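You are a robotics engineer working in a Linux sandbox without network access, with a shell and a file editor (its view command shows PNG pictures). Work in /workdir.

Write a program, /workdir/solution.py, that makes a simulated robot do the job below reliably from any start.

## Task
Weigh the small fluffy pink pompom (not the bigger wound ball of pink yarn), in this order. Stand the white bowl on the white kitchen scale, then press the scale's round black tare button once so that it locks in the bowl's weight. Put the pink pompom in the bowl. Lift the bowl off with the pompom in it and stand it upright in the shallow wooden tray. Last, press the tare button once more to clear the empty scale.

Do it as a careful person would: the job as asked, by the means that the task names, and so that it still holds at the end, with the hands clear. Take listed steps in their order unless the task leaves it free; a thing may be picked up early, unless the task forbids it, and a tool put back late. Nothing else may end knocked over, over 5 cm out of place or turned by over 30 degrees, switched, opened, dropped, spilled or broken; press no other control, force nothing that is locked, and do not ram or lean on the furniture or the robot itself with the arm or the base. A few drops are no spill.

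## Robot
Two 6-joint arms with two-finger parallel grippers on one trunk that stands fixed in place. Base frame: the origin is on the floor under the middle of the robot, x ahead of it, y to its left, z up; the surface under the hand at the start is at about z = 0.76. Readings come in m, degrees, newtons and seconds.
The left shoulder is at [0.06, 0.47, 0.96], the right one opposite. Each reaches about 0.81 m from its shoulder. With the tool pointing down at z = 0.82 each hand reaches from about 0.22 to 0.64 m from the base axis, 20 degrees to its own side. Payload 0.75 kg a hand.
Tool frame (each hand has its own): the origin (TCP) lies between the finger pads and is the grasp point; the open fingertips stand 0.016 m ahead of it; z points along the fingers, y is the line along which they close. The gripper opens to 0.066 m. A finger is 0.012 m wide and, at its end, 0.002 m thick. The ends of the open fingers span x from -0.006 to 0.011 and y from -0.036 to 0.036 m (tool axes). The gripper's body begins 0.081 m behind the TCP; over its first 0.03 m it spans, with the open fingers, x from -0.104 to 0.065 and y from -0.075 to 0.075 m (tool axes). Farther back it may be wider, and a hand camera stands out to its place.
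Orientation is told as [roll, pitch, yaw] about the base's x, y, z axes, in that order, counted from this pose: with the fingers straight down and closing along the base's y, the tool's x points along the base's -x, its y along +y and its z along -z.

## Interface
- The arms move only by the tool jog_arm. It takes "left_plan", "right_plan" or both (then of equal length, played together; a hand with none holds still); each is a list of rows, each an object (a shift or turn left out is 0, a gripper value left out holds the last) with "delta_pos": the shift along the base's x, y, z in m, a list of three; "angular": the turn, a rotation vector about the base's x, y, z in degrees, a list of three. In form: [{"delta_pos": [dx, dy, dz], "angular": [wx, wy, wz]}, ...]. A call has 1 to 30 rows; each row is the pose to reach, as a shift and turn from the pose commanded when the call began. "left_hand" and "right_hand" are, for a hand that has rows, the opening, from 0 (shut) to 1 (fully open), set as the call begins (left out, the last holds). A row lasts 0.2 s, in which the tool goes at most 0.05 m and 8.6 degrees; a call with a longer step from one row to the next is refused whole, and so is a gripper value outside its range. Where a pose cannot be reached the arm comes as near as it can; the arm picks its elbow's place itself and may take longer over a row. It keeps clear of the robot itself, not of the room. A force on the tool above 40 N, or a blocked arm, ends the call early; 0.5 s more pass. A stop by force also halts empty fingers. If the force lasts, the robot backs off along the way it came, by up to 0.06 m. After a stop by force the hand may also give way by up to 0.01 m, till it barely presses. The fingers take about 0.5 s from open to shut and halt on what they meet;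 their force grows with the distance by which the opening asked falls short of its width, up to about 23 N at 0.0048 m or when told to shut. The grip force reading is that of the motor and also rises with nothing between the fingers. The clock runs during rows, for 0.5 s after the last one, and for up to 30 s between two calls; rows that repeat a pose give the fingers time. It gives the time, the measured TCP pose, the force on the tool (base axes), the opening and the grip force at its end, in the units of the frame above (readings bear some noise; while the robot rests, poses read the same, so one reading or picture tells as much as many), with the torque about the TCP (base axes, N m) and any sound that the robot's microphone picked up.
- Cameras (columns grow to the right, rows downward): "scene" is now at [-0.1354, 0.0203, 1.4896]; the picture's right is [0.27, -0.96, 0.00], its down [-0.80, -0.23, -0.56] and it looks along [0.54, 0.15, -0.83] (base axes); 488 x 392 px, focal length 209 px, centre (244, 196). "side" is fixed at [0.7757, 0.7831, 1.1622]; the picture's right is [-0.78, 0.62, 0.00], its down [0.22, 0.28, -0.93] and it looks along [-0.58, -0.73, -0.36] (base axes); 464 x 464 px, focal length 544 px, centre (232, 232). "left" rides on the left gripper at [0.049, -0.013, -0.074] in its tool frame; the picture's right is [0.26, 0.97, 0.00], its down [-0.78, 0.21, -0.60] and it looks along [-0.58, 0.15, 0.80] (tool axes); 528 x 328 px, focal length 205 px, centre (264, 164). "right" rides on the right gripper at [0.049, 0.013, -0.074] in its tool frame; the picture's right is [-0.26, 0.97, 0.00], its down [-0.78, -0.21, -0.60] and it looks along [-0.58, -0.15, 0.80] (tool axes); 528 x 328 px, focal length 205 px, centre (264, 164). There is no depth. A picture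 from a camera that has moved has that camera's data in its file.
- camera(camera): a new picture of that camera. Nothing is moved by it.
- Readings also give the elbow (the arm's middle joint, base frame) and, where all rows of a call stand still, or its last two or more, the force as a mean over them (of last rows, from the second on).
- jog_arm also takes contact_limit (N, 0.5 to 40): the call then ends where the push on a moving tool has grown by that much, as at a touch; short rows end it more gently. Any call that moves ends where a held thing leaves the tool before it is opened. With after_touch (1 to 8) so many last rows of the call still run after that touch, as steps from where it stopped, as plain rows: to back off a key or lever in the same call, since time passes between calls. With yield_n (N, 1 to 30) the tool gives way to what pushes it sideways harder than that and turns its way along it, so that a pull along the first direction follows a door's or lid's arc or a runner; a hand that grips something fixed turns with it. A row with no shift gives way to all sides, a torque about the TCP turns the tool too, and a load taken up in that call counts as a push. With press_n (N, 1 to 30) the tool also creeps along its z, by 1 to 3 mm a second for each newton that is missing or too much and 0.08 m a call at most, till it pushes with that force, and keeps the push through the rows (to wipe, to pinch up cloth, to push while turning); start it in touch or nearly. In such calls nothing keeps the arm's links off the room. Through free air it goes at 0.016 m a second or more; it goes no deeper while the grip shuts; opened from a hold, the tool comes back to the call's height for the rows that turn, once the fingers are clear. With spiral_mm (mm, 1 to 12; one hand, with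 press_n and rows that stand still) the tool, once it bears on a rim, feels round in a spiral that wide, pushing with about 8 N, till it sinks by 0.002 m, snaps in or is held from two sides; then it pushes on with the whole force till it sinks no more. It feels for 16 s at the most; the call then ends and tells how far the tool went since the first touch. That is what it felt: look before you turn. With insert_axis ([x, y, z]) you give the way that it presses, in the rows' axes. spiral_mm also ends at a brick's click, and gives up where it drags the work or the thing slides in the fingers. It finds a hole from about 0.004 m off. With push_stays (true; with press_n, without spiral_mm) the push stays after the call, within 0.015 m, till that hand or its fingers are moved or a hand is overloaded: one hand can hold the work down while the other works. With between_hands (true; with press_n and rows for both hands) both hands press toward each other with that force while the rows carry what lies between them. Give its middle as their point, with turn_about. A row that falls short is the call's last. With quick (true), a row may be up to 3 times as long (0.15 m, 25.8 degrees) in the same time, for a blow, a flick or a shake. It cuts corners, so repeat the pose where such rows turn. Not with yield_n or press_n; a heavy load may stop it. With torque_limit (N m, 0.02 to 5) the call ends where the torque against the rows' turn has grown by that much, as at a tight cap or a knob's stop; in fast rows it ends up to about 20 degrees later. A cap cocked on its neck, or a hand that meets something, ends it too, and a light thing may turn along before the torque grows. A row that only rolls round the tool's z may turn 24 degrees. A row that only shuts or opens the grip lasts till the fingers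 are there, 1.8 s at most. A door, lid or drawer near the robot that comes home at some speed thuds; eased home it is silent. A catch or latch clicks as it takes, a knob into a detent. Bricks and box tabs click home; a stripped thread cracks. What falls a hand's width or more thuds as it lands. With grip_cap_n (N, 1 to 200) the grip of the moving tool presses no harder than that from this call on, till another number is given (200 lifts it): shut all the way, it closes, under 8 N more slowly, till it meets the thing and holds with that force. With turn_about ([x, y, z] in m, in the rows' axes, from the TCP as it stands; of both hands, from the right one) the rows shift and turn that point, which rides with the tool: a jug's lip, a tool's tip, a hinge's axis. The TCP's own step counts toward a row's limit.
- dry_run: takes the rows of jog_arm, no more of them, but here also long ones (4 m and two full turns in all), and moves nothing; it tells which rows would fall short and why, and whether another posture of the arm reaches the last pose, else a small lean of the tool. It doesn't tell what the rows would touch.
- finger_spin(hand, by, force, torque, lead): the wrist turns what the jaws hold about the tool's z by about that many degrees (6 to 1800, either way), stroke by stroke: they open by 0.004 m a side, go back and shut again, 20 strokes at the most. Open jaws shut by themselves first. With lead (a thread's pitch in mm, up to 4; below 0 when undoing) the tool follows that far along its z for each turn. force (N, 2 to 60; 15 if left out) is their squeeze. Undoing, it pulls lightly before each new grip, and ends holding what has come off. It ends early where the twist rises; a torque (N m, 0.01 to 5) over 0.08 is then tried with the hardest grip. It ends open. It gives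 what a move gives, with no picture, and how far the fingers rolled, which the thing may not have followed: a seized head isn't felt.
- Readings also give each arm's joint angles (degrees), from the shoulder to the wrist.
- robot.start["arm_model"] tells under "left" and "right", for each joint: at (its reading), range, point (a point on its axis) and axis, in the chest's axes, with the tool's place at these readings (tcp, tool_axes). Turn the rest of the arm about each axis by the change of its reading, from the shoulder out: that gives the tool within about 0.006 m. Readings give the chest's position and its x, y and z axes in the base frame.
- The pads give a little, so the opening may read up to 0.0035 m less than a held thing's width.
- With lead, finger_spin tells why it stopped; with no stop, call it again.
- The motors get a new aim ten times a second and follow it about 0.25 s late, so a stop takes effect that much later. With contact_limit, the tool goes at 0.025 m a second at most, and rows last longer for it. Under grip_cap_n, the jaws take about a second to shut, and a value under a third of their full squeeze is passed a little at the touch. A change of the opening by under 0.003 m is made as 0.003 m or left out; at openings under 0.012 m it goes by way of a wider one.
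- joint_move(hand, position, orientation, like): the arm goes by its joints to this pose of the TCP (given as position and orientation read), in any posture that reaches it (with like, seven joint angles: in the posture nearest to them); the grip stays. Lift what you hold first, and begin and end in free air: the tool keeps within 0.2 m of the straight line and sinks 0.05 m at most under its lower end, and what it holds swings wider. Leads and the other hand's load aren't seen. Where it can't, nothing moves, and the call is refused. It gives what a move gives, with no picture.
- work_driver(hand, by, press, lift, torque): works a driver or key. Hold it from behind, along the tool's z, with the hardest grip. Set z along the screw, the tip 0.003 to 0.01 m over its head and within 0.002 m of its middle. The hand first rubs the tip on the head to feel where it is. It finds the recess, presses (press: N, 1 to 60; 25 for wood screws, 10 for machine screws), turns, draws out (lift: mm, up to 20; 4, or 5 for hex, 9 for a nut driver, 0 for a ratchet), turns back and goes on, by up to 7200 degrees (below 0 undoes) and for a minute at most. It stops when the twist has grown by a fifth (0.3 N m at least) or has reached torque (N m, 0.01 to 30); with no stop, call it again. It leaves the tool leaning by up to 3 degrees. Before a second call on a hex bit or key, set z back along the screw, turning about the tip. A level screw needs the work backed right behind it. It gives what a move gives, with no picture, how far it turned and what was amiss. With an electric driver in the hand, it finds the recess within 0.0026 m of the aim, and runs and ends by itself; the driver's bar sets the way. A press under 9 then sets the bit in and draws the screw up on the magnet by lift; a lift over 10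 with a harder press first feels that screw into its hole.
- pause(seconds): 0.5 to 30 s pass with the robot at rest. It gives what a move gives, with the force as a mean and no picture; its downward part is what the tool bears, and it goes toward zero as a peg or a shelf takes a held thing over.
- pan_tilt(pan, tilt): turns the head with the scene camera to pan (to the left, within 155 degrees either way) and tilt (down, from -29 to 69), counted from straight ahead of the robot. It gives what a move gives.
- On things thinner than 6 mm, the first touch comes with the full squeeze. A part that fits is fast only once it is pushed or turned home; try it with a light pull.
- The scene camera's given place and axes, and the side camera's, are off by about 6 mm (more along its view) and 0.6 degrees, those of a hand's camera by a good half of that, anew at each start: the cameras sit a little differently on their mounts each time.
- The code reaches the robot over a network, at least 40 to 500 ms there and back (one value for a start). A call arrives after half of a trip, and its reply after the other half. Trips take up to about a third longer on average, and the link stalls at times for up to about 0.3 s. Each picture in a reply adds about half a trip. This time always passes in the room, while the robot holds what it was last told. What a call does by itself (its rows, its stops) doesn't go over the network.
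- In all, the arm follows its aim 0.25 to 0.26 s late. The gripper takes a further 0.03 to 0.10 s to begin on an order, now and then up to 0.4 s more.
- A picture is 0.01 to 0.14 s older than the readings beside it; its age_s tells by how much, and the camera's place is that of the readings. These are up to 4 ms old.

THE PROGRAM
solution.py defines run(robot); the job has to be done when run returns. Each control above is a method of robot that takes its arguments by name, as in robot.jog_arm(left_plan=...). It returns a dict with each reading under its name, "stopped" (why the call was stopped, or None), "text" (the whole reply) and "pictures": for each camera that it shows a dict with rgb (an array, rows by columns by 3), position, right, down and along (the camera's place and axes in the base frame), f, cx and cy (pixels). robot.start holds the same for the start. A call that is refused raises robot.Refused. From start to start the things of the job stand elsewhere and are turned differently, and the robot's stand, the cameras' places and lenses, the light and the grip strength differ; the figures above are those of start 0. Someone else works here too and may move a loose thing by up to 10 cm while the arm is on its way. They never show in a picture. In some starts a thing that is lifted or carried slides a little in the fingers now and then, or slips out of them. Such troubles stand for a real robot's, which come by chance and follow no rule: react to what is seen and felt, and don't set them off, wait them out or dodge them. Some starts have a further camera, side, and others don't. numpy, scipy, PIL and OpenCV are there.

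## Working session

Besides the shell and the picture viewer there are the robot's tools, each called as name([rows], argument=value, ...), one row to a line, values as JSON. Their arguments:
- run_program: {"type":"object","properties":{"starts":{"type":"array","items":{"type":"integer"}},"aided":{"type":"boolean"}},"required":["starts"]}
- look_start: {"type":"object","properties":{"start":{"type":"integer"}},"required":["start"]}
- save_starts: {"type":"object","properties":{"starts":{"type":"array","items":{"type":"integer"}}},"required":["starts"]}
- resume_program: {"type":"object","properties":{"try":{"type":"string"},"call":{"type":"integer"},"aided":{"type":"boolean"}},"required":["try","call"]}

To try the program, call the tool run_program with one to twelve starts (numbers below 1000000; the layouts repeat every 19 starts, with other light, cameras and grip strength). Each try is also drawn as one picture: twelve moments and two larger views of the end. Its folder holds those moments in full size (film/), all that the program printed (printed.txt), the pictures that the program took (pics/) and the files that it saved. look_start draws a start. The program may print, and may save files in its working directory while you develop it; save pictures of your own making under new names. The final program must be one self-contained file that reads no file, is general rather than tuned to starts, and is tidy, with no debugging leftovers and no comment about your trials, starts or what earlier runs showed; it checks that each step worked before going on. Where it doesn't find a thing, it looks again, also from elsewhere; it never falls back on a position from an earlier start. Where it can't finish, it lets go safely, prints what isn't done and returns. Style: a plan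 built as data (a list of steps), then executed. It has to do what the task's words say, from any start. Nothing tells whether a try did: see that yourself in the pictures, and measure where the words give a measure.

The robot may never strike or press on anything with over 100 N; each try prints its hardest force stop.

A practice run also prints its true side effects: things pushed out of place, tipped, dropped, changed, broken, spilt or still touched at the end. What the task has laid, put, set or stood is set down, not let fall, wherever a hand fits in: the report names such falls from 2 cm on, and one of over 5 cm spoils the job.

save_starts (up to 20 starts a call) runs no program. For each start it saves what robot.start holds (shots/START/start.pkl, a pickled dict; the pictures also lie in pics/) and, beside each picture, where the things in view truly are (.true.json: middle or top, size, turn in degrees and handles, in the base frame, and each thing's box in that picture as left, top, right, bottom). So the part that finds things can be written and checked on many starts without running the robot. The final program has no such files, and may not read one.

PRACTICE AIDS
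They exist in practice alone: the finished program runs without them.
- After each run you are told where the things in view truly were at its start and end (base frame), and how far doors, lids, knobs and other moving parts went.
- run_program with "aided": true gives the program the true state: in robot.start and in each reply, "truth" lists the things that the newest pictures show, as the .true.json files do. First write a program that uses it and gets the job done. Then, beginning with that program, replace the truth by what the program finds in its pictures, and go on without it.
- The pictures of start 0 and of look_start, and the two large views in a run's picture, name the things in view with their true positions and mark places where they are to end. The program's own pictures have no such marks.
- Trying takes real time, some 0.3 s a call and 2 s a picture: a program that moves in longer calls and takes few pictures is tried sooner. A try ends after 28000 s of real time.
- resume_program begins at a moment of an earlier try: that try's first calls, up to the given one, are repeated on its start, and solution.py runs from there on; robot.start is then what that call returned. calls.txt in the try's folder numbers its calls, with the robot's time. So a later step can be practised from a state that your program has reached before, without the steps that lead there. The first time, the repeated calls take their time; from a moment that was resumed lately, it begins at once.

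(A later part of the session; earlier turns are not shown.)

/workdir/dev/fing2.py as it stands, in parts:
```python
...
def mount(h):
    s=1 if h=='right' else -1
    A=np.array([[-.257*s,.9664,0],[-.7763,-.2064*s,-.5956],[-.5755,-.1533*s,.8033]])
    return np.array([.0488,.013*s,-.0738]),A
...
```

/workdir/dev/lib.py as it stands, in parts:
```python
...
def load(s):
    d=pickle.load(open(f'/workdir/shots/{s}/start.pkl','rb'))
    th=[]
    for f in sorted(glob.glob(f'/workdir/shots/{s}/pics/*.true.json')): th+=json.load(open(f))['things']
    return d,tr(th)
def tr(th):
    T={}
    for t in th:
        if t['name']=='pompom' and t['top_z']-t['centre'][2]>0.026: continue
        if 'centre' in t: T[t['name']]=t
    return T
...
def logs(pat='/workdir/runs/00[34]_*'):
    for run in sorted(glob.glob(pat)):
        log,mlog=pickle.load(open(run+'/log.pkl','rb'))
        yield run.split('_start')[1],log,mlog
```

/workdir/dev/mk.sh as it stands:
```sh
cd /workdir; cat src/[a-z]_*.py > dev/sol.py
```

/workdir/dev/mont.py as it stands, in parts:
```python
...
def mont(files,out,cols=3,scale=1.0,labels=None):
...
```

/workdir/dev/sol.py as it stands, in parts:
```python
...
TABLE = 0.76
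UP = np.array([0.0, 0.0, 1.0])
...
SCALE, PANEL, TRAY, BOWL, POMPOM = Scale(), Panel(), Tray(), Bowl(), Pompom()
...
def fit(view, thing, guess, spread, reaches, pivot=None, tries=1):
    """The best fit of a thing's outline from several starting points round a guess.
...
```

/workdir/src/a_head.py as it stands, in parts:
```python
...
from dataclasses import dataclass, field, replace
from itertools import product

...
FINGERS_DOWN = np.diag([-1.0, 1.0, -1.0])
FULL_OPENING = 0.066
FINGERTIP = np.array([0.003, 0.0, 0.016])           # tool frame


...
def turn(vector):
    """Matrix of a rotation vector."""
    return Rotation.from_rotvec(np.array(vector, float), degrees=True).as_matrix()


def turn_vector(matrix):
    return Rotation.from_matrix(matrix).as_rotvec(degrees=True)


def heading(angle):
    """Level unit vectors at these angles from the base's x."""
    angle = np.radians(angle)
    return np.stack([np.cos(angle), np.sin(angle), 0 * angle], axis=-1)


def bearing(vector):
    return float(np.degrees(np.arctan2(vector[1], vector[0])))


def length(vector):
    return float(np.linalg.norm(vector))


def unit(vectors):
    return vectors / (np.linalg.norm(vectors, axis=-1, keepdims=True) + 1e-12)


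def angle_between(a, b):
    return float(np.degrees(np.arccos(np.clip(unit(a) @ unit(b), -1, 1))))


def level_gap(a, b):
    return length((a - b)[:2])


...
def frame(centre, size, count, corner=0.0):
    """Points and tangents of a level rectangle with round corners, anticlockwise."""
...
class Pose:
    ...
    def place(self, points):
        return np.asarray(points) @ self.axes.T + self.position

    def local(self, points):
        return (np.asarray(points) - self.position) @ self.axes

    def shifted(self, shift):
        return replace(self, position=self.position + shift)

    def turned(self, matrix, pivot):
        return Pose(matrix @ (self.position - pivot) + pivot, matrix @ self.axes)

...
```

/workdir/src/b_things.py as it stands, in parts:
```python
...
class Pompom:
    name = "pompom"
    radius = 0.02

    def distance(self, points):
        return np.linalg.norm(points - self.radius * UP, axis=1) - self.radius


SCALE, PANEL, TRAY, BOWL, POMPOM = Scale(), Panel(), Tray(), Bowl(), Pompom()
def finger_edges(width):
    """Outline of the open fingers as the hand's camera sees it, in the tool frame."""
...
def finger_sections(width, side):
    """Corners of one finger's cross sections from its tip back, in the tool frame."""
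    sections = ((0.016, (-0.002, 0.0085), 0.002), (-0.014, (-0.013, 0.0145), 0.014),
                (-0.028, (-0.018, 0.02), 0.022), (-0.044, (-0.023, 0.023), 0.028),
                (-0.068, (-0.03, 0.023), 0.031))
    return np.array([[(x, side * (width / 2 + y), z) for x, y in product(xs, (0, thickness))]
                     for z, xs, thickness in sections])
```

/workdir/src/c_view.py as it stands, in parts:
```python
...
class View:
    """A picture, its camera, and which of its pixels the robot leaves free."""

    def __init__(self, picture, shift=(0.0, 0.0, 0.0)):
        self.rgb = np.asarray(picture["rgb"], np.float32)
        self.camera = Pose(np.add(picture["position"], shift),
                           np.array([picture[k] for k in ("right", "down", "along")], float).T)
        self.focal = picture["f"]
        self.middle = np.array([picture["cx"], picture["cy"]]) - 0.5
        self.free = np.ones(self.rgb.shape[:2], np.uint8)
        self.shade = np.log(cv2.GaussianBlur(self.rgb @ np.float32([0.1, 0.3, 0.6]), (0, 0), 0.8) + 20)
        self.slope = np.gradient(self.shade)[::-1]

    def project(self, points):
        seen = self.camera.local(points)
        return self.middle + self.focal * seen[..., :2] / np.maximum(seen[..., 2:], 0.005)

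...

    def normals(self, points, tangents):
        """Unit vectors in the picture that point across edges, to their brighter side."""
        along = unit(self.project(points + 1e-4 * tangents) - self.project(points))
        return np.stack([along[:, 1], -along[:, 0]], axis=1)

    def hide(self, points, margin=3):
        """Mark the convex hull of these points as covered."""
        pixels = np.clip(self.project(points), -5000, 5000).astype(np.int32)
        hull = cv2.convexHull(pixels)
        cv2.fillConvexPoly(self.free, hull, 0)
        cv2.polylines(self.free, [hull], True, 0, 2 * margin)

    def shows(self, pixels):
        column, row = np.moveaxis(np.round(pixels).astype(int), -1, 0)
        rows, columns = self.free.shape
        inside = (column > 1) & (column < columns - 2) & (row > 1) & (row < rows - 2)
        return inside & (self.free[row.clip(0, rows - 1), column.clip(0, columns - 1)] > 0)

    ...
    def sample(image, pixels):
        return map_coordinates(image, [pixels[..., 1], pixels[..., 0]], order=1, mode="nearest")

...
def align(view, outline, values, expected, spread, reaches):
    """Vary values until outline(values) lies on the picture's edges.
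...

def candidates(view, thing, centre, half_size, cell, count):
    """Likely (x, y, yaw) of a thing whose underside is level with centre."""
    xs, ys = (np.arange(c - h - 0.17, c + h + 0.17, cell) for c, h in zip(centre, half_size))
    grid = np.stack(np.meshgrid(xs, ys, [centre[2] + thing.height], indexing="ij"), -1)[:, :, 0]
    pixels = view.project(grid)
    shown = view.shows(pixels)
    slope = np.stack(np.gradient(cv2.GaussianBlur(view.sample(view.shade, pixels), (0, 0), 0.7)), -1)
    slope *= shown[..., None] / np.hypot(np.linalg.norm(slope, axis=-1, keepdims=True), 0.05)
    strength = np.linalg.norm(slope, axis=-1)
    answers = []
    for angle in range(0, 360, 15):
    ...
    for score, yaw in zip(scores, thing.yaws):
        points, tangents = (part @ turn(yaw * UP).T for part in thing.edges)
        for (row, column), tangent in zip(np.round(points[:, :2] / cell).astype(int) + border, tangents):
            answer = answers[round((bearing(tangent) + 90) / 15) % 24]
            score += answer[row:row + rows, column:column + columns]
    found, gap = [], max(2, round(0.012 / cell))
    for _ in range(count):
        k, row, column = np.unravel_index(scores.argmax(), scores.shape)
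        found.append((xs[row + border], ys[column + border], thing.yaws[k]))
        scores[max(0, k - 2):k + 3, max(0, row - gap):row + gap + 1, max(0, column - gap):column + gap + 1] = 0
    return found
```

```bash
cd /workdir; for d in runs/003_start0 runs/004_start{1,4,8,9}; do echo $d; grep -n -B2 -A4 "click" $d/printed.txt | cut -c1-230 | grep -v "^--" | head -8; done; python - <<'E'
import pickle,numpy as np
d=pickle.load(open('shots/0/start.pkl','rb'))
print(d['arm_model']['right']['range'])
E
```

```text
runs/003_start0
44-PIC button low {'cereal bowl': ([0.46, 0.051, 0.812], 0, None), 'pompom': ([0.424, 0.197, 0.78], None, None), 'kitchen scale tare button': ([0.344, -0.005, 0.779], None, -0.0), 'pompom tie': ([0.479, 0.197, 0.764], None, None)}
45-   right [ 0.    0.   -0.05] {'contact_limit': 8} pos [0.3421, -0.0058, 0.7939] cmd-pos [-0.0021 -0.0014 -0.0372] F [2.7, 6.4, 3.2] w 0.0 18.4 [58.8, 43.9, 0.0, 74.6, -0.1, 53.4, 58.8] stopped in row 9 (right hand): the force o
46:     TEXT ['heard: click', "stopped in row 9 (right hand): the force on the tool changed by as much as was asked; the commanded pose now lies on the row's line, as far along as the tool got"]
47-PIC button pressed {'cereal bowl': ([0.46, 0.051, 0.812], 0, None), 'pompom': ([0.424, 0.197, 0.78], None, None), 'kitchen scale tare button': ([0.344, -0.005, 0.777], None, 0.002), 'pompom tie': ([0.479, 0.197, 0.764], None, N
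48-right to [ 0.344 -0.005  0.901]
49-   right [0.002 0.001 0.107] {} pos [0.3424, -0.0043, 0.8824] cmd-pos [-0.0005 -0.0021 -0.0186] F [-0.4, 0.8, -6.9] w 0.0 18.3 [58.8, 38.3, 0.0, 66.8, 0.0, 68.6, 58.7] None 49.0
50-   right [ 0.002 -0.001  0.019] {} pos [0.3428, -0.0037, 0.9016] cmd-pos [ 0.0007 -0.0034 -0.0192] F [0.1, 1.0, -7.5] w 0.0 18.2 [58.8, 36.4, 0.0, 66.4, -0.1, 69.5, 58.7] None 50.0
129-PIC button low {'cereal bowl': ([0.374, 0.368, 0.798], 0, None), 'pompom': ([0.378, 0.352, 0.792], None, None), 'kitchen scale tare button': ([0.344, -0.005, 0.779], None, -0.0), 'pompom tie': ([0.393, 0.376, 0.778], None, Non
runs/004_start1
runs/004_start4
46-PIC button low [([0.448, 0.053, 0.812], 0), ([0.424, 0.197, 0.78], None), ([0.39, 0.425, 0.775], 0), ([0.43, 0.05, 0.769], 0)]
47-   right [ 0.    0.   -0.05] {'contact_limit': 8} pos [0.3431, -0.0031, 0.792] cmd-pos [ 0.0007  0.0004 -0.0797] F [-3.5, -5.1, -0.7] w 0.0 25.4 [58.8, 44.4, 0.0, 74.2, 0.1, 52.7, 58.4] stopped in row 9 (right hand): the force 
48:     TEXT ['heard: click', "stopped in row 9 (right hand): the force on the tool changed by as much as was asked; the commanded pose now lies on the row's line, as far along as the tool got"]
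49-PIC button pressed [([0.448, 0.053, 0.812], 0), ([0.424, 0.197, 0.78], None), ([0.39, 0.425, 0.775], 0), ([0.43, 0.05, 0.769], 0)]
50-right to [ 0.344 -0.005  0.901]
51-   right [ 0.001 -0.002  0.109] {} pos [0.342, -0.0065, 0.8818] cmd-pos [ 0.0027  0.0019 -0.0605] F [0.3, 2.1, -8.0] w 0.0 25.7 [58.7, 38.2, 0.0, 66.9, 0.1, 69.0, 58.5] None 42.2
52-   right [0.002 0.001 0.019] {} pos [0.3435, -0.0044, 0.9016] cmd-pos [ 0.0032  0.0013 -0.0611] F [0.0, 0.3, -8.8] w 0.0 25.3 [58.6, 36.3, 0.0, 66.6, 0.0, 69.3, 58.4] None 43.1
139-PIC button low [([0.388, 0.426, 0.798], 0), ([0.397, 0.438, 0.792], None), ([0.39, 0.425, 0.775], 0), ([0.43, 0.05, 0.769], 0)]
runs/004_start8
135-PIC button low [([0.366, 0.355, 0.798], 0), ([0.366, 0.357, 0.792], None), ([0.381, 0.36, 0.775], 0), ([0.43, -0.001, 0.769], 0)]
136-   right [ 0.    0.   -0.05] {'contact_limit': 8} pos [0.3444, -0.0534, 0.7944] cmd-pos [-0.0035 -0.0047 -0.0884] F [0.0, 0.0, 0.9] w 0.0 25.5 [55.6, 37.0, 0.0, 88.1, 0.4, 46.1, 54.9] stopped in row 9 (right hand): the force o
137:     TEXT ['heard: click', "stopped in row 9 (right hand): the force on the tool changed by as much as was asked; the commanded pose now lies on the row's line, as far along as the tool got"]
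138-PIC button pressed [([0.366, 0.355, 0.798], 0), ([0.366, 0.357, 0.792], None), ([0.381, 0.36, 0.775], 0), ([0.43, -0.001, 0.769], 0)]
139-right to [ 0.344 -0.056  0.901]
140-   right [-0.    -0.003  0.107] {} pos [0.342, -0.0573, 0.8843] cmd-pos [-0.0015 -0.0034 -0.0717] F [-2.0, -2.3, -8.5] w 0.0 26.2 [55.6, 29.3, 0.0, 82.1, 0.1, 62.3, 55.4] None 117.6
141-   right [0.002 0.001 0.017] {} pos [0.3442, -0.0553, 0.9007] cmd-pos [-0.0017 -0.0041 -0.0714] F [-2.9, -1.2, -8.8] w 0.0 26.0 [55.5, 28.1, 0.0, 80.9, 0.1, 63.8, 55.3] None 118.4
runs/004_start9
48-PIC button low [([0.454, 0.0, 0.812], 0), ([0.424, 0.147, 0.78], None), ([0.309, 0.255, 0.775], 0), ([0.43, 0.0, 0.769], 0)]
49-   right [ 0.    0.   -0.05] {'contact_limit': 8} pos [0.3436, -0.0543, 0.7947] cmd-pos [ 0.0002 -0.0002 -0.097 ] F [0.1, -1.4, 1.2] w 0.0 25.7 [55.7, 36.9, 0.0, 88.0, -0.1, 46.6, 55.4] stopped in row 9 (right hand): the force 
50:     TEXT ['heard: click', "stopped in row 9 (right hand): the force on the tool changed by as much as was asked; the commanded pose now lies on the row's line, as far along as the tool got"]
51-PIC button pressed [([0.454, 0.0, 0.812], 0), ([0.424, 0.147, 0.78], None), ([0.309, 0.255, 0.775], 0), ([0.43, 0.0, 0.769], 0)]
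52-right to [ 0.344 -0.055  0.901]
53-   right [ 0.    -0.001  0.106] {} pos [0.3431, -0.0563, 0.8838] cmd-pos [ 0.0011  0.0011 -0.0798] F [-1.9, -3.3, -7.6] w 0.0 25.8 [55.6, 29.6, 0.0, 81.8, 0.0, 62.3, 55.5] None 41.9
54-   right [0.001 0.001 0.017] {} pos [0.3443, -0.0548, 0.901] cmd-pos [ 0.0008  0.0009 -0.0798] F [-2.3, -2.4, -9.3] w 0.0 26.2 [55.6, 27.8, 0.0, 81.4, 0.1, 63.0, 55.5] None 42.7
136-PIC button low [([0.304, 0.255, 0.798], 0), ([0.309, 0.263, 0.793], None), ([0.309, 0.255, 0.775], 0), ([0.43, 0.0, 0.769], 0)]
[[-175.0, 175.0], [-104.0, 70.0], [0.0, 0.0], [2.0, 178.0], [-175.0, 175.0], [-105.0, 126.0], [-175.0, 175.0]]
```

```bash
cd /workdir; python - <<'E'
s=open('src/c_view.py').read()
s=s.replace('''    def __init__(self, picture, shift=(0.0, 0.0, 0.0)):
        self.rgb = np.asarray(picture["rgb"], np.float32)
        self.camera = Pose(np.add(picture["position"], shift),
''','''    def __init__(self, picture):
        self.rgb = np.asarray(picture["rgb"], np.float32)
        self.camera = Pose(np.array(picture["position"], float),
''')
s=s.replace('''    def shows(self, pixels):''','''    def hide_dark(self):
        """Mark as covered what is large and much darker than the table: the arms."""
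        grid = np.array(list(product(np.linspace(0.25, 0.6, 12), np.linspace(-0.5, 0.5, 30), [TABLE])))
        table = np.percentile(self.sample(self.shade, self.project(grid)), 60)
        dark = cv2.morphologyEx((self.shade < table - 0.35).astype(np.uint8), cv2.MORPH_OPEN, np.ones((5, 5)))
        self.free[cv2.dilate(dark, np.ones((5, 5))) > 0] = 0

    def shows(self, pixels):''')
open('src/c_view.py','w').write(s)
E
bash dev/mk.sh; cat > dev/e_scene2.py <<'E'
from e_mask import *
def find(v,th,c,half,zs=.004,sl=.1,tries=1):
    out=[fit(v,th,Pose(np.array([x,y,c[2]]),turn(w*UP)),(.02,zs,10,sl),(2,1.5,1,1),None,tries) for x,y,w in candidates(v,th,c,half,.004,4)]
    out.sort(key=lambda o:-o.merit); o=out[0]
    return o,max([q.merit for q in out if level_gap(q.pose.position,o.pose.position)>.02],default=0)
ims=[]
for s,log,_ in logs():
    n=0
    for l in log:
        if l['cam']!='scene' or l['label'] not in sys.argv[1].split(',') or s=='2': continue
        v=View(l['pic']); v.hide_dark(); tt=tr(l['truth']); b=tt['cereal bowl']; held=l['label']=='bowl over'; n+=1
        c=np.array([*b['centre'][:2],b['centre'][2]-.034]); 
        o,f=find(v,BOWL,c,(.04,.04),.004,4,4) if held else find(v,BOWL,[.43,0,.768],(.27,.75),.008)
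        v.hide(o.pose.turned(o.slant,o.pose.position).place(BOWL.hull),1)
        ray=o.pose.place([0,0,.066])-v.camera.position; p=o.pose.position if held else v.camera.position+ray*(c[2]+.066-v.camera.position[2])/ray[2]
        if held: p=o.pose.turned(o.slant,o.pose.position).place([0,0,.034])
        eb=(p-c)[:2]*1000
        line=f"{s:2s} {l['label']:12s} bowl {np.round(eb)} s{o.score:.2f} v{o.visible:.2f} f{f:.2f}"
        im=cv2.resize(l['pic']['rgb'][...,::-1],None,fx=2,fy=2,interpolation=cv2.INTER_CUBIC); fr=cv2.resize(v.free,None,fx=2,fy=2,interpolation=0); im[fr==0,1]=im[fr==0,1]//2+60
        for th,nm in((SCALE,'kitchen scale'),(TRAY,'wooden tray')):
            if held and (th is SCALE)!=(n==1): continue
            if nm not in tt: line+=' | no truth'; continue
            cc=np.array([*tt[nm]['centre'][:2],.76])
            o,f=find(v,th,cc,(.12,.12)) if held else find(v,th,[.43,0,.76],(.27,.75))
            line+=f" | {th.name} {np.round((o.pose.position-cc)[:2]*1000-eb)} s{o.score:.2f} v{o.visible:.2f} m{o.merit:.2f} f{f:.2f}"
            for u in v.project(o.pose.place(th.edges[0])): cv2.circle(im,tuple(int(x) for x in np.round((u*2+.5)*16)),14,(0,0,255),-1,cv2.LINE_AA,4)
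        print(line); ims.append(im[220:520,220:680])
mont(ims,'m1.png',4,0.85)
E
cd dev; python e_scene2.py "button after,end"; python e_scene2.py "bowl over"
```

```text
0  button after bowl [ 8. 16.] s0.72 v0.64 f0.15 | scale [-2. -4.] s0.91 v0.72 m0.37 f0.01 | tray [-6. -6.] s0.88 v1.00 m0.48 f0.08
0  button after bowl [ 7. 12.] s0.94 v1.00 f0.00 | scale [-1.  0.] s0.87 v0.88 m0.41 f0.00 | tray [-5. -2.] s0.92 v0.80 m0.42 f0.05
0  end          bowl [ 7. 12.] s0.93 v1.00 f0.00 | no truth | tray [-5. -2.] s0.91 v0.80 m0.41 f0.05
1  button after bowl [ 7. -2.] s0.95 v0.58 f0.11 | scale [ 0. -2.] s0.91 v0.69 m0.35 f0.28 | tray [ 2. -5.] s0.91 v1.00 m0.51 f0.24
1  button after bowl [ 9. -6.] s0.89 v1.00 f0.00 | scale [-3.  2.] s0.92 v0.81 m0.43 f0.00 | tray [-1. -1.] s0.96 v0.83 m0.47 f0.20
1  end          bowl [ 9. -6.] s0.92 v1.00 f0.00 | no truth | tray [-1. -1.] s0.99 v0.83 m0.49 f0.19
14 button after bowl [25. -1.] s0.77 v0.62 f0.11 | scale [-4. -3.] s0.94 v0.78 m0.41 f0.20 | tray [-1. -5.] s0.96 v1.00 m0.56 f0.29
14 button after bowl [25. -3.] s0.85 v1.00 f0.00 | scale [-5. -2.] s0.96 v0.84 m0.46 f0.00 | tray [-5. -3.] s0.91 v0.83 m0.43 f0.23
14 end          bowl [25. -3.] s0.85 v1.00 f0.00 | no truth | tray [-5. -3.] s0.93 v0.83 m0.44 f0.20
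16 button after bowl [ 6. -6.] s0.74 v0.71 f0.10 | scale [-1. -3.] s0.93 v0.57 m0.31 f0.00 | tray [ 3. -5.] s0.84 v0.89 m0.39 f0.14
16 button after bowl [  8. -10.] s0.90 v0.96 f0.08 | scale [-4.  2.] s0.75 v0.68 m0.23 f0.00 | tray [ 1. -1.] s0.86 v0.68 m0.31 f-0.01
16 end          bowl [  8. -11.] s0.94 v0.93 f0.00 | no truth | tray [ 1. -0.] s0.86 v0.66 m0.30 f0.03
4  button after bowl [-5.  9.] s0.74 v0.65 f0.09 | scale [-2. -3.] s0.95 v0.70 m0.38 f0.12 | tray [ 3. -3.] s0.89 v0.97 m0.47 f0.18
4  button after bowl [1. 7.] s0.97 v1.00 f0.00 | scale [-9. -1.] s0.88 v0.86 m0.42 f0.00 | tray [-4. -2.] s0.91 v0.77 m0.39 f0.05
4  end          bowl [1. 7.] s0.96 v1.00 f0.00 | no truth | tray [-4. -2.] s0.94 v0.76 m0.41 f0.05
5  button after bowl [-2. -9.] s0.77 v0.67 f-0.03 | scale [ 2. -3.] s0.92 v0.61 m0.32 f0.24 | tray [ 5. -8.] s0.85 v1.00 m0.45 f0.16
5  button after bowl [  3. -18.] s0.93 v1.00 f0.00 | scale [-3.  5.] s0.92 v0.79 m0.41 f0.00 | tray [1. 1.] s0.97 v0.79 m0.45 f0.11
5  end          bowl [  3. -18.] s0.94 v1.00 f0.00 | no truth | tray [-0. -1.] s0.96 v0.74 m0.41 f0.11
8  button after bowl [-1.  6.] s0.92 v0.71 f0.17 | scale [-6. -2.] s0.96 v0.70 m0.39 f0.00 | tray [-5. -1.] s0.90 v1.00 m0.50 f0.23
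8  button after bowl [ 0. 10.] s0.82 v1.00 f0.00 | scale [-7. -5.] s0.98 v0.81 m0.48 f0.00 | tray [-8. -5.] s0.90 v0.82 m0.41 f0.08
8  end          bowl [ 0. 11.] s0.81 v1.00 f0.00 | no truth | tray [-9. -6.] s0.92 v0.82 m0.43 f0.06
9  button after bowl [16. -0.] s0.77 v0.71 f-0.03 | scale [-4. -3.] s0.93 v0.54 m0.28 f0.11 | tray [-4. -4.] s0.80 v0.76 m0.31 f0.14
9  button after bowl [12. -3.] s0.84 v0.94 f0.07 | scale [-1. -1.] s0.93 v0.70 m0.37 f0.00 | tray [-0. -1.] s0.88 v0.56 m0.27 f0.12
9  end          bowl [12. -3.] s0.85 v0.93 f0.09 | no truth | tray [-0. -1.] s0.84 v0.57 m0.25 f0.09
0  bowl over    bowl [ 8. 18.] s0.74 v0.74 f0.00 | scale [-2. -6.] s0.89 v0.78 m0.38 f0.00
0  bowl over    bowl [ 7. 11.] s0.98 v0.83 f0.00 | tray [-5. -1.] s0.85 v0.55 m0.25 f0.11
1  bowl over    bowl [ 5. -2.] s0.89 v0.74 f0.24 | scale [ 1. -1.] s0.96 v0.69 m0.39 f0.00
1  bowl over    bowl [ 9. -8.] s0.98 v0.71 f0.18 | tray [-1.  2.] s0.89 v0.71 m0.35 f0.20
14 bowl over    bowl [23.  1.] s0.83 v0.71 f0.00 | scale [-2. -5.] s0.90 v0.75 m0.38 f0.00
14 bowl over    bowl [26. -6.] s0.97 v0.82 f0.00 | tray [-2.  0.] s0.95 v0.68 m0.38 f0.23
16 bowl over    bowl [ 9. -9.] s0.87 v0.64 f-0.06 | scale [-3.  1.] s0.82 v0.64 m0.27 f0.00
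16 bowl over    bowl [  7. -13.] s0.95 v0.79 f0.00 | tray [-0.  2.] s0.77 v0.48 m0.18 f0.13
4  bowl over    bowl [-5.  8.] s0.73 v0.78 f0.00 | scale [-4. -1.] s0.90 v0.75 m0.37 f0.00
4  bowl over    bowl [1. 6.] s1.00 v0.83 f0.00 | tray [-3. -1.] s0.86 v0.60 m0.28 f0.07
5  bowl over    bowl [  0. -12.] s0.80 v0.64 f0.00 | scale [-1. -1.] s0.91 v0.66 m0.33 f0.00
5  bowl over    bowl [  5. -17.] s0.92 v0.82 f0.00 | tray [-1.  0.] s0.75 v0.61 m0.22 f0.09
8  bowl over    bowl [-4.  8.] s0.81 v0.79 f0.00 | scale [-3. -6.] s0.98 v0.70 m0.41 f0.00
8  bowl over    bowl [-1.  6.] s0.98 v0.75 f0.00 | tray [-5. -0.] s0.91 v0.72 m0.37 f0.20
9  bowl over    bowl [16. -2.] s0.80 v0.64 f0.00 | scale [-5. -1.] s0.79 v0.59 m0.23 f0.00
9  bowl over    bowl [12. -3.] s0.90 v0.83 f0.00 | tray [-3. -2.] s0.78 v0.51 m0.19 f0.10
```

```bash
cd /workdir; ls src; wc -l src/*
```

```text
a_head.py
b_things.py
c_view.py
d_fit.py
  124 src/a_head.py
   85 src/b_things.py
  127 src/c_view.py
   66 src/d_fit.py
  402 total
```

View /workdir/dev/m1.png

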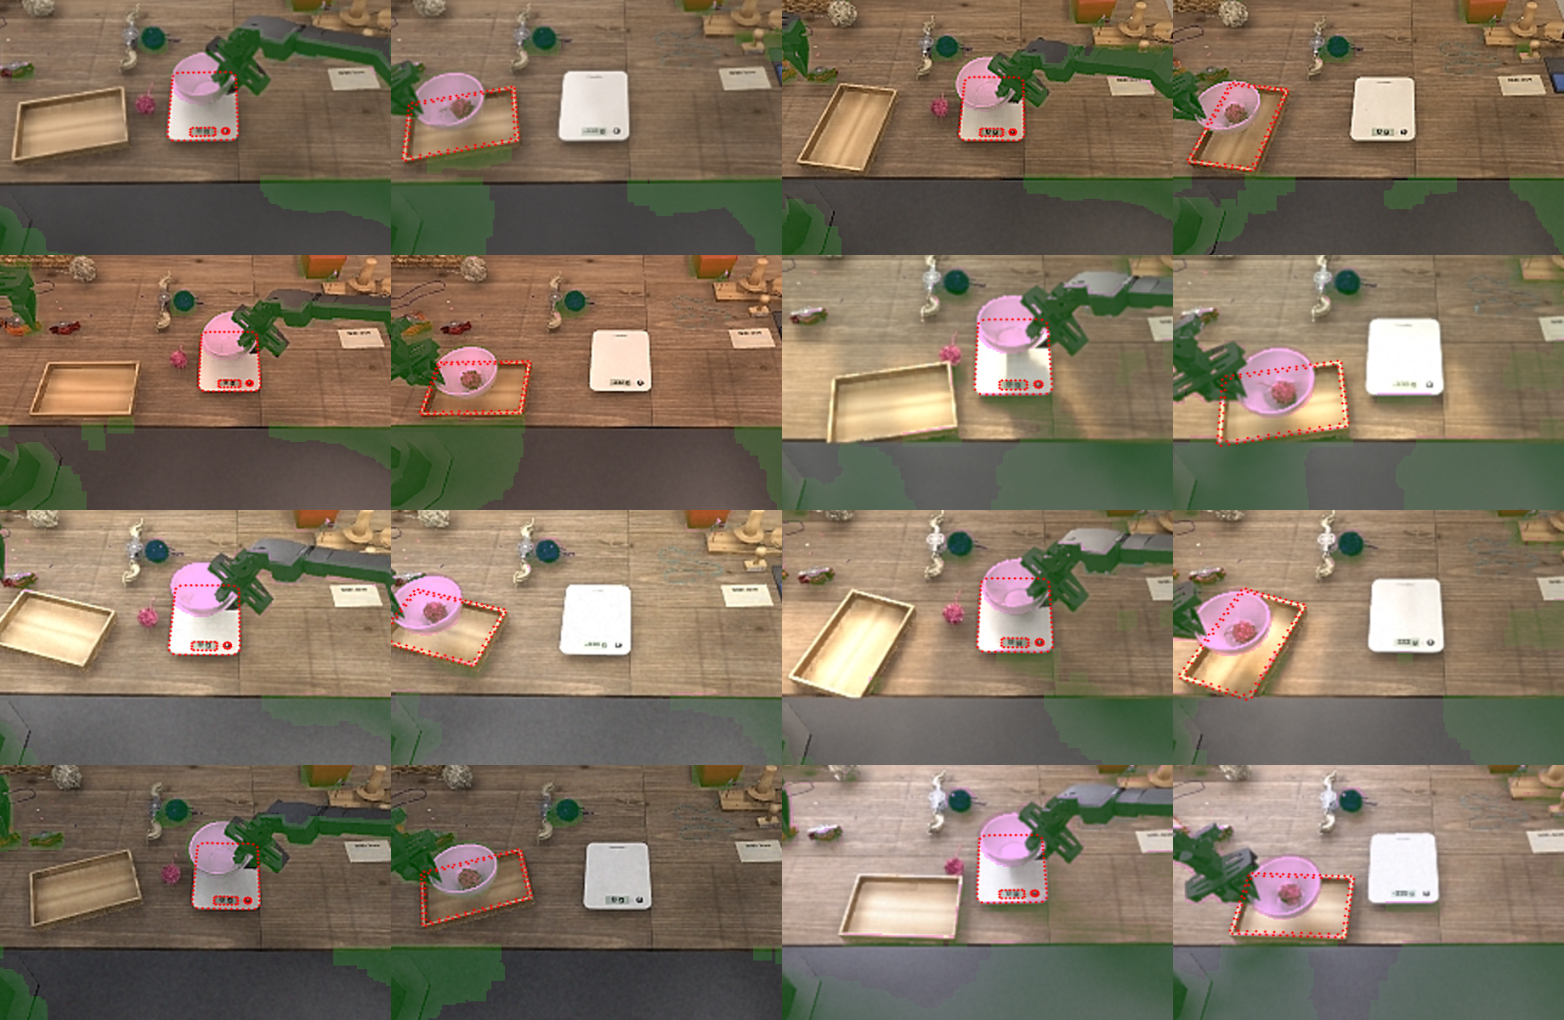

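```bash
cd /workdir; python - <<'E'
s=open('src/c_view.py').read()
s=s.replace("self.project(grid)), 60)","self.project(grid)), 40)")
s=s.replace('''        self.free = np.ones(self.rgb.shape[:2], np.uint8)
''','''        self.free = np.ones(self.rgb.shape[:2], np.uint8)
        self.pivot = None                           # the TCP, where the camera rides on a hand
''')
s=s.replace('''    def normals(self, points, tangents):''','''    def at_height(self, ray, height):
        return self.camera.position + ray * (height - self.camera.position[2]) / min(ray[2], -1e-3)

    def normals(self, points, tangents):''')
s=s.replace('''def candidates(view, thing, centre, half_size, cell, count):
    """Likely (x, y, yaw) of a thing whose underside is level with centre."""
''','''def candidates(view, thing, centre, half_size, cell=0.004, count=4):
    """Likely upright poses of a thing whose underside is level with centre."""
''')
s=s.replace('''        found.append((xs[row + border], ys[column + border], thing.yaws[k]))
''','''        found.append(Pose(np.array([xs[row + border], ys[column + border], centre[2]]),
                          turn(thing.yaws[k] * UP)))
''')
open('src/c_view.py','w').write(s)
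E
cat > src/d_fit.py <<'E'


@dataclass
class Sighting:
    pose: Pose                  # where the thing stands
    apparent: Pose              # the same, with the error in the hand's tilt left in
    score: float
    visible: float

    @property
    def merit(self):
        return (self.score - 0.5) * self.visible


def fit(view, thing, guess, spread, tries, tilted=False):
    """The best fit of a thing's outline from several starting points round a guess.

    The spread is that of its level place, height, yaw and slant. The slant is put
    down to the hand that bears the camera, unless the thing may be tilted.
    """
    def posed(values):
        pose, slant = Pose(values[:3], turn(values[3] * UP) @ guess.axes), turn([*values[4:], 0])
        if tilted or view.pivot is None:
            return [pose.turned(slant, pose.place(thing.height * UP))] * 2
        return pose, pose.turned(slant, view.pivot)

    def outline(values):
        apparent = posed(values)[1]
        return apparent.place(thing.edges[0]), thing.edges[1] @ apparent.axes.T

    expected, spread = np.array([*guess.position, 0, 0, 0]), np.take(spread, [0, 0, 1, 2, 3, 3])
    scatter = np.random.default_rng(0).normal(size=(tries, 6)) * spread * [0.3, 0.3, 1, 0.3, 1, 1]
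    scatter[0] = 0
    reaches = (2, 1.5, 1, 1) if view.pivot is None else (18, 13, 9, 6, 4, 3, 2, 1.5, 1.5)
    results = [align(view, outline, expected + offset, expected, spread, reaches) for offset in scatter]
    return max((Sighting(*posed(values), *quality) for values, *quality in results), key=lambda s: s.merit)


def search(view, thing, centre, half_size, known=None):
    """The best sighting of a thing round centre, or None. A known pose is preferred."""
    guesses = ([known] if known else []) + candidates(view, thing, centre, half_size)
    spread, tries = ((0.02, 0.006, 10, 0.1), 1) if view.pivot is None else ((0.015, 0.006, 4, 3.5), 6)
    sightings = [fit(view, thing, guess, spread, tries) for guess in guesses]
    best = max(sightings, key=lambda s: s.merit + (0.06 if known and s is sightings[0] else 0))
    if thing is BOWL and best.score < 0.7:
        leaning = max((fit(view, thing, guess, (0.02, 0.01, 1, 14), 12, tilted=True) for guess in guesses),
                      key=lambda s: s.merit)
        if leaning.score > max(0.7, best.score + 0.15):
            best = leaning
    return best if best.score > thing.least_score and best.visible > 0.3 else None


def pink_balls(view):
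    """Direction and distance of each pink patch, taken as a ball of the pompom's size."""
    red, green, blue = np.log(cv2.GaussianBlur(view.rgb, (0, 0), 1.0) + 8).transpose(2, 0, 1)
    pink = (red - green > 0.4) & (blue - green > 0.12) & (red > blue) & (red > 3.4)
    pink = cv2.morphologyEx(pink.astype(np.uint8), cv2.MORPH_CLOSE, np.ones((3, 3)))
    count, labels = cv2.connectedComponents(pink)
    balls = []
    for label in range(1, count):
        patch = (labels == label).astype(np.uint8)
        depth = cv2.distanceTransform(patch, cv2.DIST_L2, 5)
        if depth.max() < 1.9:
            continue
        core = (depth > 0.4 * depth.max()).astype(np.uint8)
        without_tail = patch & (cv2.distanceTransform(1 - core, cv2.DIST_L2, 5) <= 0.4 * depth.max() + 1)
        rays = view.rays(np.argwhere(without_tail)[:, ::-1])
        solid_angles = (rays @ view.camera.axes[:, 2]) ** 3 / view.focal ** 2
        balls.append((unit(solid_angles @ rays), POMPOM.fluff / np.sqrt(solid_angles.sum() / np.pi)))
    return balls


def search_pompom(view, centre, half_size):
    """The pose of the pink ball round centre that is nearest to the pompom's size, or None."""
    found = []
    for ray, distance in pink_balls(view):
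        middle = view.at_height(ray, centre[2] + POMPOM.radius)
        size = length(middle - view.camera.position) / distance
        if 0.55 < size < 1.3 and (np.abs(middle - centre)[:2] < half_size).all():
            found.append((abs(size - 1), Pose(middle - POMPOM.radius * UP)))
    return min(found, key=lambda item: item[0])[1] if found else None


def text_width(view, scale):
    """How wide the text on the scale's display is, or None where it doesn't show."""
    across, along = np.linspace(-0.008, 0.008, 17), np.linspace(-0.0285, 0.0285, 58)
    grid = np.stack(np.meshgrid(across, along, [0.0], indexing="ij"), -1)[:, :, 0] + SCALE.display
    pixels = view.project(scale.place(grid))
    shade = view.sample(view.shade, pixels)
    darkness = np.percentile(shade, 75) - shade.min(axis=0)
    if not view.shows(pixels).all() or darkness.max() < 0.15:
        return None
    return float(np.ptp(along[darkness > 0.5 * np.percentile(darkness, 90)]))
E
python - <<'E'
s=open('/workdir/src/b_things.py').read()
s=s.replace('''    radius = 0.02

    def distance''','''    radius, fluff = 0.02, 0.0225
    height = radius

    def distance''')
s+='''

def gripper_points(width):
    """Points on the fingers, the gripper's body and the camera, in the tool frame."""
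    fingers = [np.linspace(near, far, 3).reshape(-1, 3) for side in (1, -1)
               for near, far in pairwise(finger_sections(width, side))]
    body = product(np.linspace(-0.104, 0.065, 7), np.linspace(-0.075, 0.075, 6), [-0.081])
    camera = product([0.03, 0.07], [-0.03, 0.0, 0.03], [-0.07])
    return np.concatenate([*fingers, list(body), list(camera)])
'''
open('/workdir/src/b_things.py','w').write(s)
s=open('/workdir/src/a_head.py').read()
s=s.replace("from itertools import product","from itertools import pairwise, product")
s=s.replace('''def level_gap(a, b):''','''def leaning(yaw, lean, toward):
    """Tool axes with the fingers down, turned by yaw, their tips swung toward a bearing."""
    return turn(lean * heading(toward - 90)) @ turn(yaw * UP) @ FINGERS_DOWN


def level_gap(a, b):''')
s=s.replace('''    def turned(self, matrix, pivot):''','''    def backed(self, distance):
        return self.shifted(-distance * self.axes[:, 2])

    def turned(self, matrix, pivot):''')
open('/workdir/src/a_head.py','w').write(s)
E
cat > src/e_hand.py <<'E'


# ------------------------------------------------------------------ the hands

class Setback(Exception):
    """Something went wrong that a fresh look and another attempt may mend."""


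class Hand:
    """One arm with its gripper and camera. Poses are in the arm's own readings."""

    def __init__(self, robot, name):
        self.robot, self.name = robot, name
        self.side = 1 if name == "left" else -1
        self.shoulder = np.array([0.06, 0.47 * self.side, 0.96])
        self.rest = Pose(np.array([0.30, 0.42 * self.side, 1.05]), FINGERS_DOWN)
        self.note(robot.start)
        self.load = None                            # what it holds, and the pose where it took it
        view = View(robot.start["pictures"][name])
        self.mount = self.pose.inverse @ view.camera
        self.camera_error = self.calibrate(view)

    def note(self, reply):
        turned = Rotation.from_euler("xyz", reply[f"{self.name}_orientation"], degrees=True)
        self.pose = Pose(np.array(reply[f"{self.name}_position"], float), turned.as_matrix() @ FINGERS_DOWN)
        self.width = reply[f"{self.name}_width"]

    def calibrate(self, view):
        """How far the camera sits from its given place, judged by the fingers in its picture."""
        points, tangents = finger_edges(self.width)
        view.pivot = self.pose.position
        fits = [align(view, lambda error: (self.pose.place(points - error), tangents @ self.pose.axes.T),
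                      start, np.zeros(3), [0.003] * 3, (14, 12, 10, 8, 5, 3, 2, 1.5))
                for start in [(0, 0, 0), *product((-0.003, 0.003), repeat=3)]]
        error, score, _ = max(fits, key=lambda result: result[1])
        return error if score > 0.6 else np.zeros(3)

    def look(self):
        view = View(self.robot.camera(camera=self.name)["pictures"][self.name])
        self.pose = view.camera @ self.mount.inverse
        view.camera = view.camera.shifted(self.pose.axes @ self.camera_error)
        view.pivot = self.pose.position
        for side in (1, -1):
            for near, far in pairwise(finger_sections(self.width, side)):
                view.hide(self.pose.place([*near, *far]))
        if self.load and self.load[0] is POMPOM:
            view.hide(self.pose.place(list(product((-0.022, 0.022), (-0.012, 0.012), (-0.02, 0.026)))))
        return view

    def way_to(self, target):
        return target.position - self.pose.position, turn_vector(target.axes @ self.pose.axes.T)

    def jog(self, target, opening=None, pace=0.03, wait=0, **limits):
        """One call toward a pose. Returns its reply; only a touch that was asked for may stop it."""
        shift, rotation = self.way_to(target)
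        count = int(np.clip(np.ceil(max(length(shift) / pace, length(rotation) / 6)), 1, 30 - wait))
        shares = np.minimum(np.arange(1, count + wait + 1) / count, 1)
        order = {f"{self.name}_plan": [{"delta_pos": (share * shift).tolist(),
                                        "angular": (share * rotation).tolist()} for share in shares]}
        if opening is not None:
            order[f"{self.name}_hand"] = opening / FULL_OPENING
        reply = self.robot.jog_arm(**order, **limits)
        self.note(reply)
        if self.load and not self.grips():
            thing, self.load = self.load[0], None
            raise Setback(f"the {thing.name} has left the fingers")
        if reply["stopped"] and "as much as was asked" not in reply["stopped"]:
            raise Setback(reply["stopped"])
        return reply

    def grips(self):
        return self.width > 0.002

    def set_grip(self, opening, force=200):
        self.jog(self.pose, opening, wait=6, grip_cap_n=force)

    def move(self, target, opening=None, pace=0.03, tolerance=0.004):
        """Go to a pose through free air, making up for what the joints' friction holds back."""
        for _ in range(3):
            self.jog(target, opening, pace)
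            miss = length(target.position - self.pose.position)
            if miss > 0.045:
                raise Setback(f"the {self.name} hand doesn't get where it should")
            if miss < tolerance:
                break

    def feel(self, target, force, pace=0.008):
        """Go toward a pose until something holds the hand back. Returns the way that is left.

        Friction can pass for a touch, so only a second stop at the same place counts.
        """
        stalls = 0
        for _ in range(7):
            before = self.pose.position
            if stalls == 2 or length(target.position - before) < 0.003:
                break
            self.jog(target, pace=pace, contact_limit=force)
            stalls = stalls + 1 if length(self.pose.position - before) < 0.002 else 0
        return length(target.position - self.pose.position)

    def park(self):
        """Draw back along the fingers until clear of the things, then go to rest."""
        if self.pose.position[2] < 0.89:
            self.jog(self.pose.backed(0.93 - self.pose.position[2]))
        if length(self.rest.position - self.pose.position) > 0.04:
            self.jog(self.rest, FULL_OPENING, pace=0.04)

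    def strain(self, pose):
        """A cost for poses in which the arm is stretched, folded, or its wrist straight or twisted."""
        wrist = pose.backed(WRIST).position - self.shoulder
        stretch, out = length(wrist) / ARM, heading(bearing(wrist))
        slope = np.arcsin(unit(wrist)[2]) - np.arccos(min(stretch, 1))
        bend = angle_between(np.cos(slope) * out + np.sin(slope) * UP, pose.axes[:, 2])
        return (40 * max(0, stretch - 0.9) + 20 * max(0, 0.3 - stretch) + max(0, 35 - bend) / 10
                + (angle_between(-pose.axes[:, 0], out) / 120) ** 4)

    def reaches(self, *poses):
        rows = [{"delta_pos": shift.tolist(), "angular": rotation.tolist()}
                for shift, rotation in map(self.way_to, poses)]
        return "fall short" not in self.robot.dry_run(**{f"{self.name}_plan": rows})["text"]
E
cat > src/f_table.py <<'E'


# ------------------------------------------------------ what stands where

class Table:
    """The things' poses as last seen from afar, and the robot that looks at them."""
    middle, half_size = np.array([0.43, 0.0, TABLE + 0.005]), (0.27, 0.72)

    def __init__(self, robot):
        self.robot = robot
        self.hands = [Hand(robot, name) for name in ("right", "left")]
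        self.poses = {}

    def scene(self):
        return View(self.robot.camera(camera="scene")["pictures"]["scene"])

    def viewpoints(self):
        """Pictures of the table: from the head, turned several ways, and then from the hands."""
        for hand in self.hands:
            hand.park()
        for pan in (0, 25, -25):
            self.robot.pan_tilt(pan=pan, tilt=58)
            yield self.scene()
        for hand, (x, y) in product(self.hands, ((0.30, 0.40), (0.30, 0.14), (0.45, 0.20))):
            hand.jog(Pose(np.array([x, y * hand.side, 1.0]), FINGERS_DOWN), FULL_OPENING)
            view = hand.look()
            hand.jog(hand.rest)
            yield view

    def survey(self, *needed):
        """Find the things afresh, looking from one place after another until the needed ones show."""
        seen = set()
        for view in self.viewpoints():
            found = {}
            for thing in (BOWL, SCALE, TRAY):
                level = self.middle if thing is BOWL else self.middle * [1, 1, 0] + TABLE * UP
                sighting = search(view, thing, level, self.half_size, self.poses.get(thing))
                if sighting:
                    found[thing] = sighting.pose
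                    view.hide(sighting.apparent.place(thing.hull), margin=1)
            found[POMPOM] = search_pompom(view, self.middle, self.half_size)
            for thing in (SCALE, TRAY, BOWL, POMPOM):
                if found.get(thing) and thing not in seen:
                    self.poses[thing] = self.settled(thing, found[thing], view)
                    seen.add(thing)
            if seen.issuperset(needed):
                return
        raise Setback("can't find the " + " or the ".join(t.name for t in needed if t not in seen))

    def settled(self, thing, pose, view):
        """Slide a pose along the line of sight until the thing stands on what is under it."""
        top = pose.place(thing.height * UP)
        bases = {BOWL: (SCALE, TRAY), POMPOM: (BOWL, SCALE, TRAY)}.get(thing, ())
        for base in [*filter(self.poses.get, bases), None]:
            level = self.poses[base].place(base.seat)[2] if base else TABLE
            moved = pose.shifted(view.at_height(top - view.camera.position, level + thing.height) - top)
            if not base or base.covers(self.poses[base].local(moved.position)):
                return moved

    def seated(self, thing, base):
        """Whether a thing stands in its place on or in another."""
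        offset = self.poses[base].local(self.poses[thing].position) - base.seat
        return (np.abs(offset) < [*base.seat_play, 0.004]).all() and self.poses[thing].tilt < 8

    def clearance(self, points, ignore=()):
        """How near these points come to the things."""
        return min((thing.distance(pose.local(points)).min() for thing, pose in self.poses.items()
                    if thing not in ignore), default=1.0)

    def choose(self, options, opening, ignore=()):
        """The best reachable one of the options (hand, pose, cost), with its whole cost."""
        points, rated = gripper_points(opening), []
        for hand, pose, cost in options:
            swept = np.concatenate([pose.backed(back).place(points) for back in (0, 0.03)])
            room = min(self.clearance(swept, ignore), swept[:, 2].min() - TABLE + 0.02)
            rated.append((cost + hand.strain(pose) + 150 * max(0, 0.025 - room), hand, pose))
        for cost, hand, pose in sorted(rated, key=lambda item: item[0])[:12]:
            if hand.reaches(pose.backed(0.1), pose):
                return hand, pose, cost
        raise Setback("no hand reaches there")
E
python - <<'E'
s=open('/workdir/src/a_head.py').read()
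s=s.replace('''FULL_OPENING = 0.066
''','''FULL_OPENING = 0.066
ARM, WRIST = 0.606, 0.2                             # shoulder to wrist when stretched; wrist to TCP
''')
open('/workdir/src/a_head.py','w').write(s)
E
cat src/b_things.py | head -70
```

```text
# ---------------------------------------------------------------- the things
# Each has its origin in the middle of its underside. Its edges are points with
# tangents that have the brighter side on their left, seen from above.

class Scale:
    name = "scale"
    size, height = (0.22, 0.17), 0.018
    yaws, least_score = range(0, 360, 6), 0.72
    seat, seat_play = np.array([0.022, 0.0, height]), (0.025, 0.025)
    button = np.array([-0.086, -0.055, height + 0.003])
    display, display_size = np.array([-0.086, 0.0, height]), (0.024, 0.060)
    edges = joined(frame([0, 0, height - 0.001], size, 56, corner=0.02),
                   inverted(frame(display, display_size, 18)),
                   inverted(ring(button - 0.001 * UP, 0.009, 10)))

    def distance(self, points):
        return box_distance(points, self.size, self.height)


class Panel:
    """The scale's end with the display and the button, which the bowl leaves free."""
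    name = "scale's button"
    height = Scale.height
    yaws, least_score = range(0, 360, 6), 0.65
    edges = tuple(part[Scale.edges[0][:, 0] < -0.03] for part in Scale.edges)


class Tray:
    name = "tray"
    size, inside, height = (0.26, 0.17), (0.244, 0.154), 0.03
    yaws, least_score = range(0, 180, 4), 0.7
    seat, seat_play = np.array([0.0, 0.0, 0.004]), (0.055, 0.02)
    edges = joined(frame([0, 0, height], size, 56), inverted(frame([0, 0, height], inside, 40)))

    def distance(self, points):
        hollow = box_distance(points - self.seat, self.inside, 1.0)
        return np.maximum(box_distance(points, self.size, self.height), -hollow)


class Bowl:
    name = "bowl"
    radius, height, floor = 0.075, 0.068, 0.008
    yaws, least_score = (0,), 0.55
    edges = ring([0, 0, height - 0.0015], radius, 72)
    profile = ((0.075, 0.066), (0.0735, 0.057), (0.0705, 0.047), (0.066, 0.037),
               (0.059, 0.027), (0.049, 0.017), (0.032, 0.0))
    hull = np.concatenate([ring([0, 0, z], r, 36)[0] for r, z in profile])

    def distance(self, points):
        return np.linalg.norm(points[:, None] - self.hull, axis=2).min(axis=1)


class Pompom:
    name = "pompom"
    radius, fluff = 0.02, 0.0225
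    height = radius

    def distance(self, points):
        return np.linalg.norm(points - self.radius * UP, axis=1) - self.radius


SCALE, PANEL, TRAY, BOWL, POMPOM = Scale(), Panel(), Tray(), Bowl(), Pompom()


def finger_edges(width):
    """Outline of the open fingers as the hand's camera sees it, in the tool frame."""
    edges = []
    for side in (1, -1):
```

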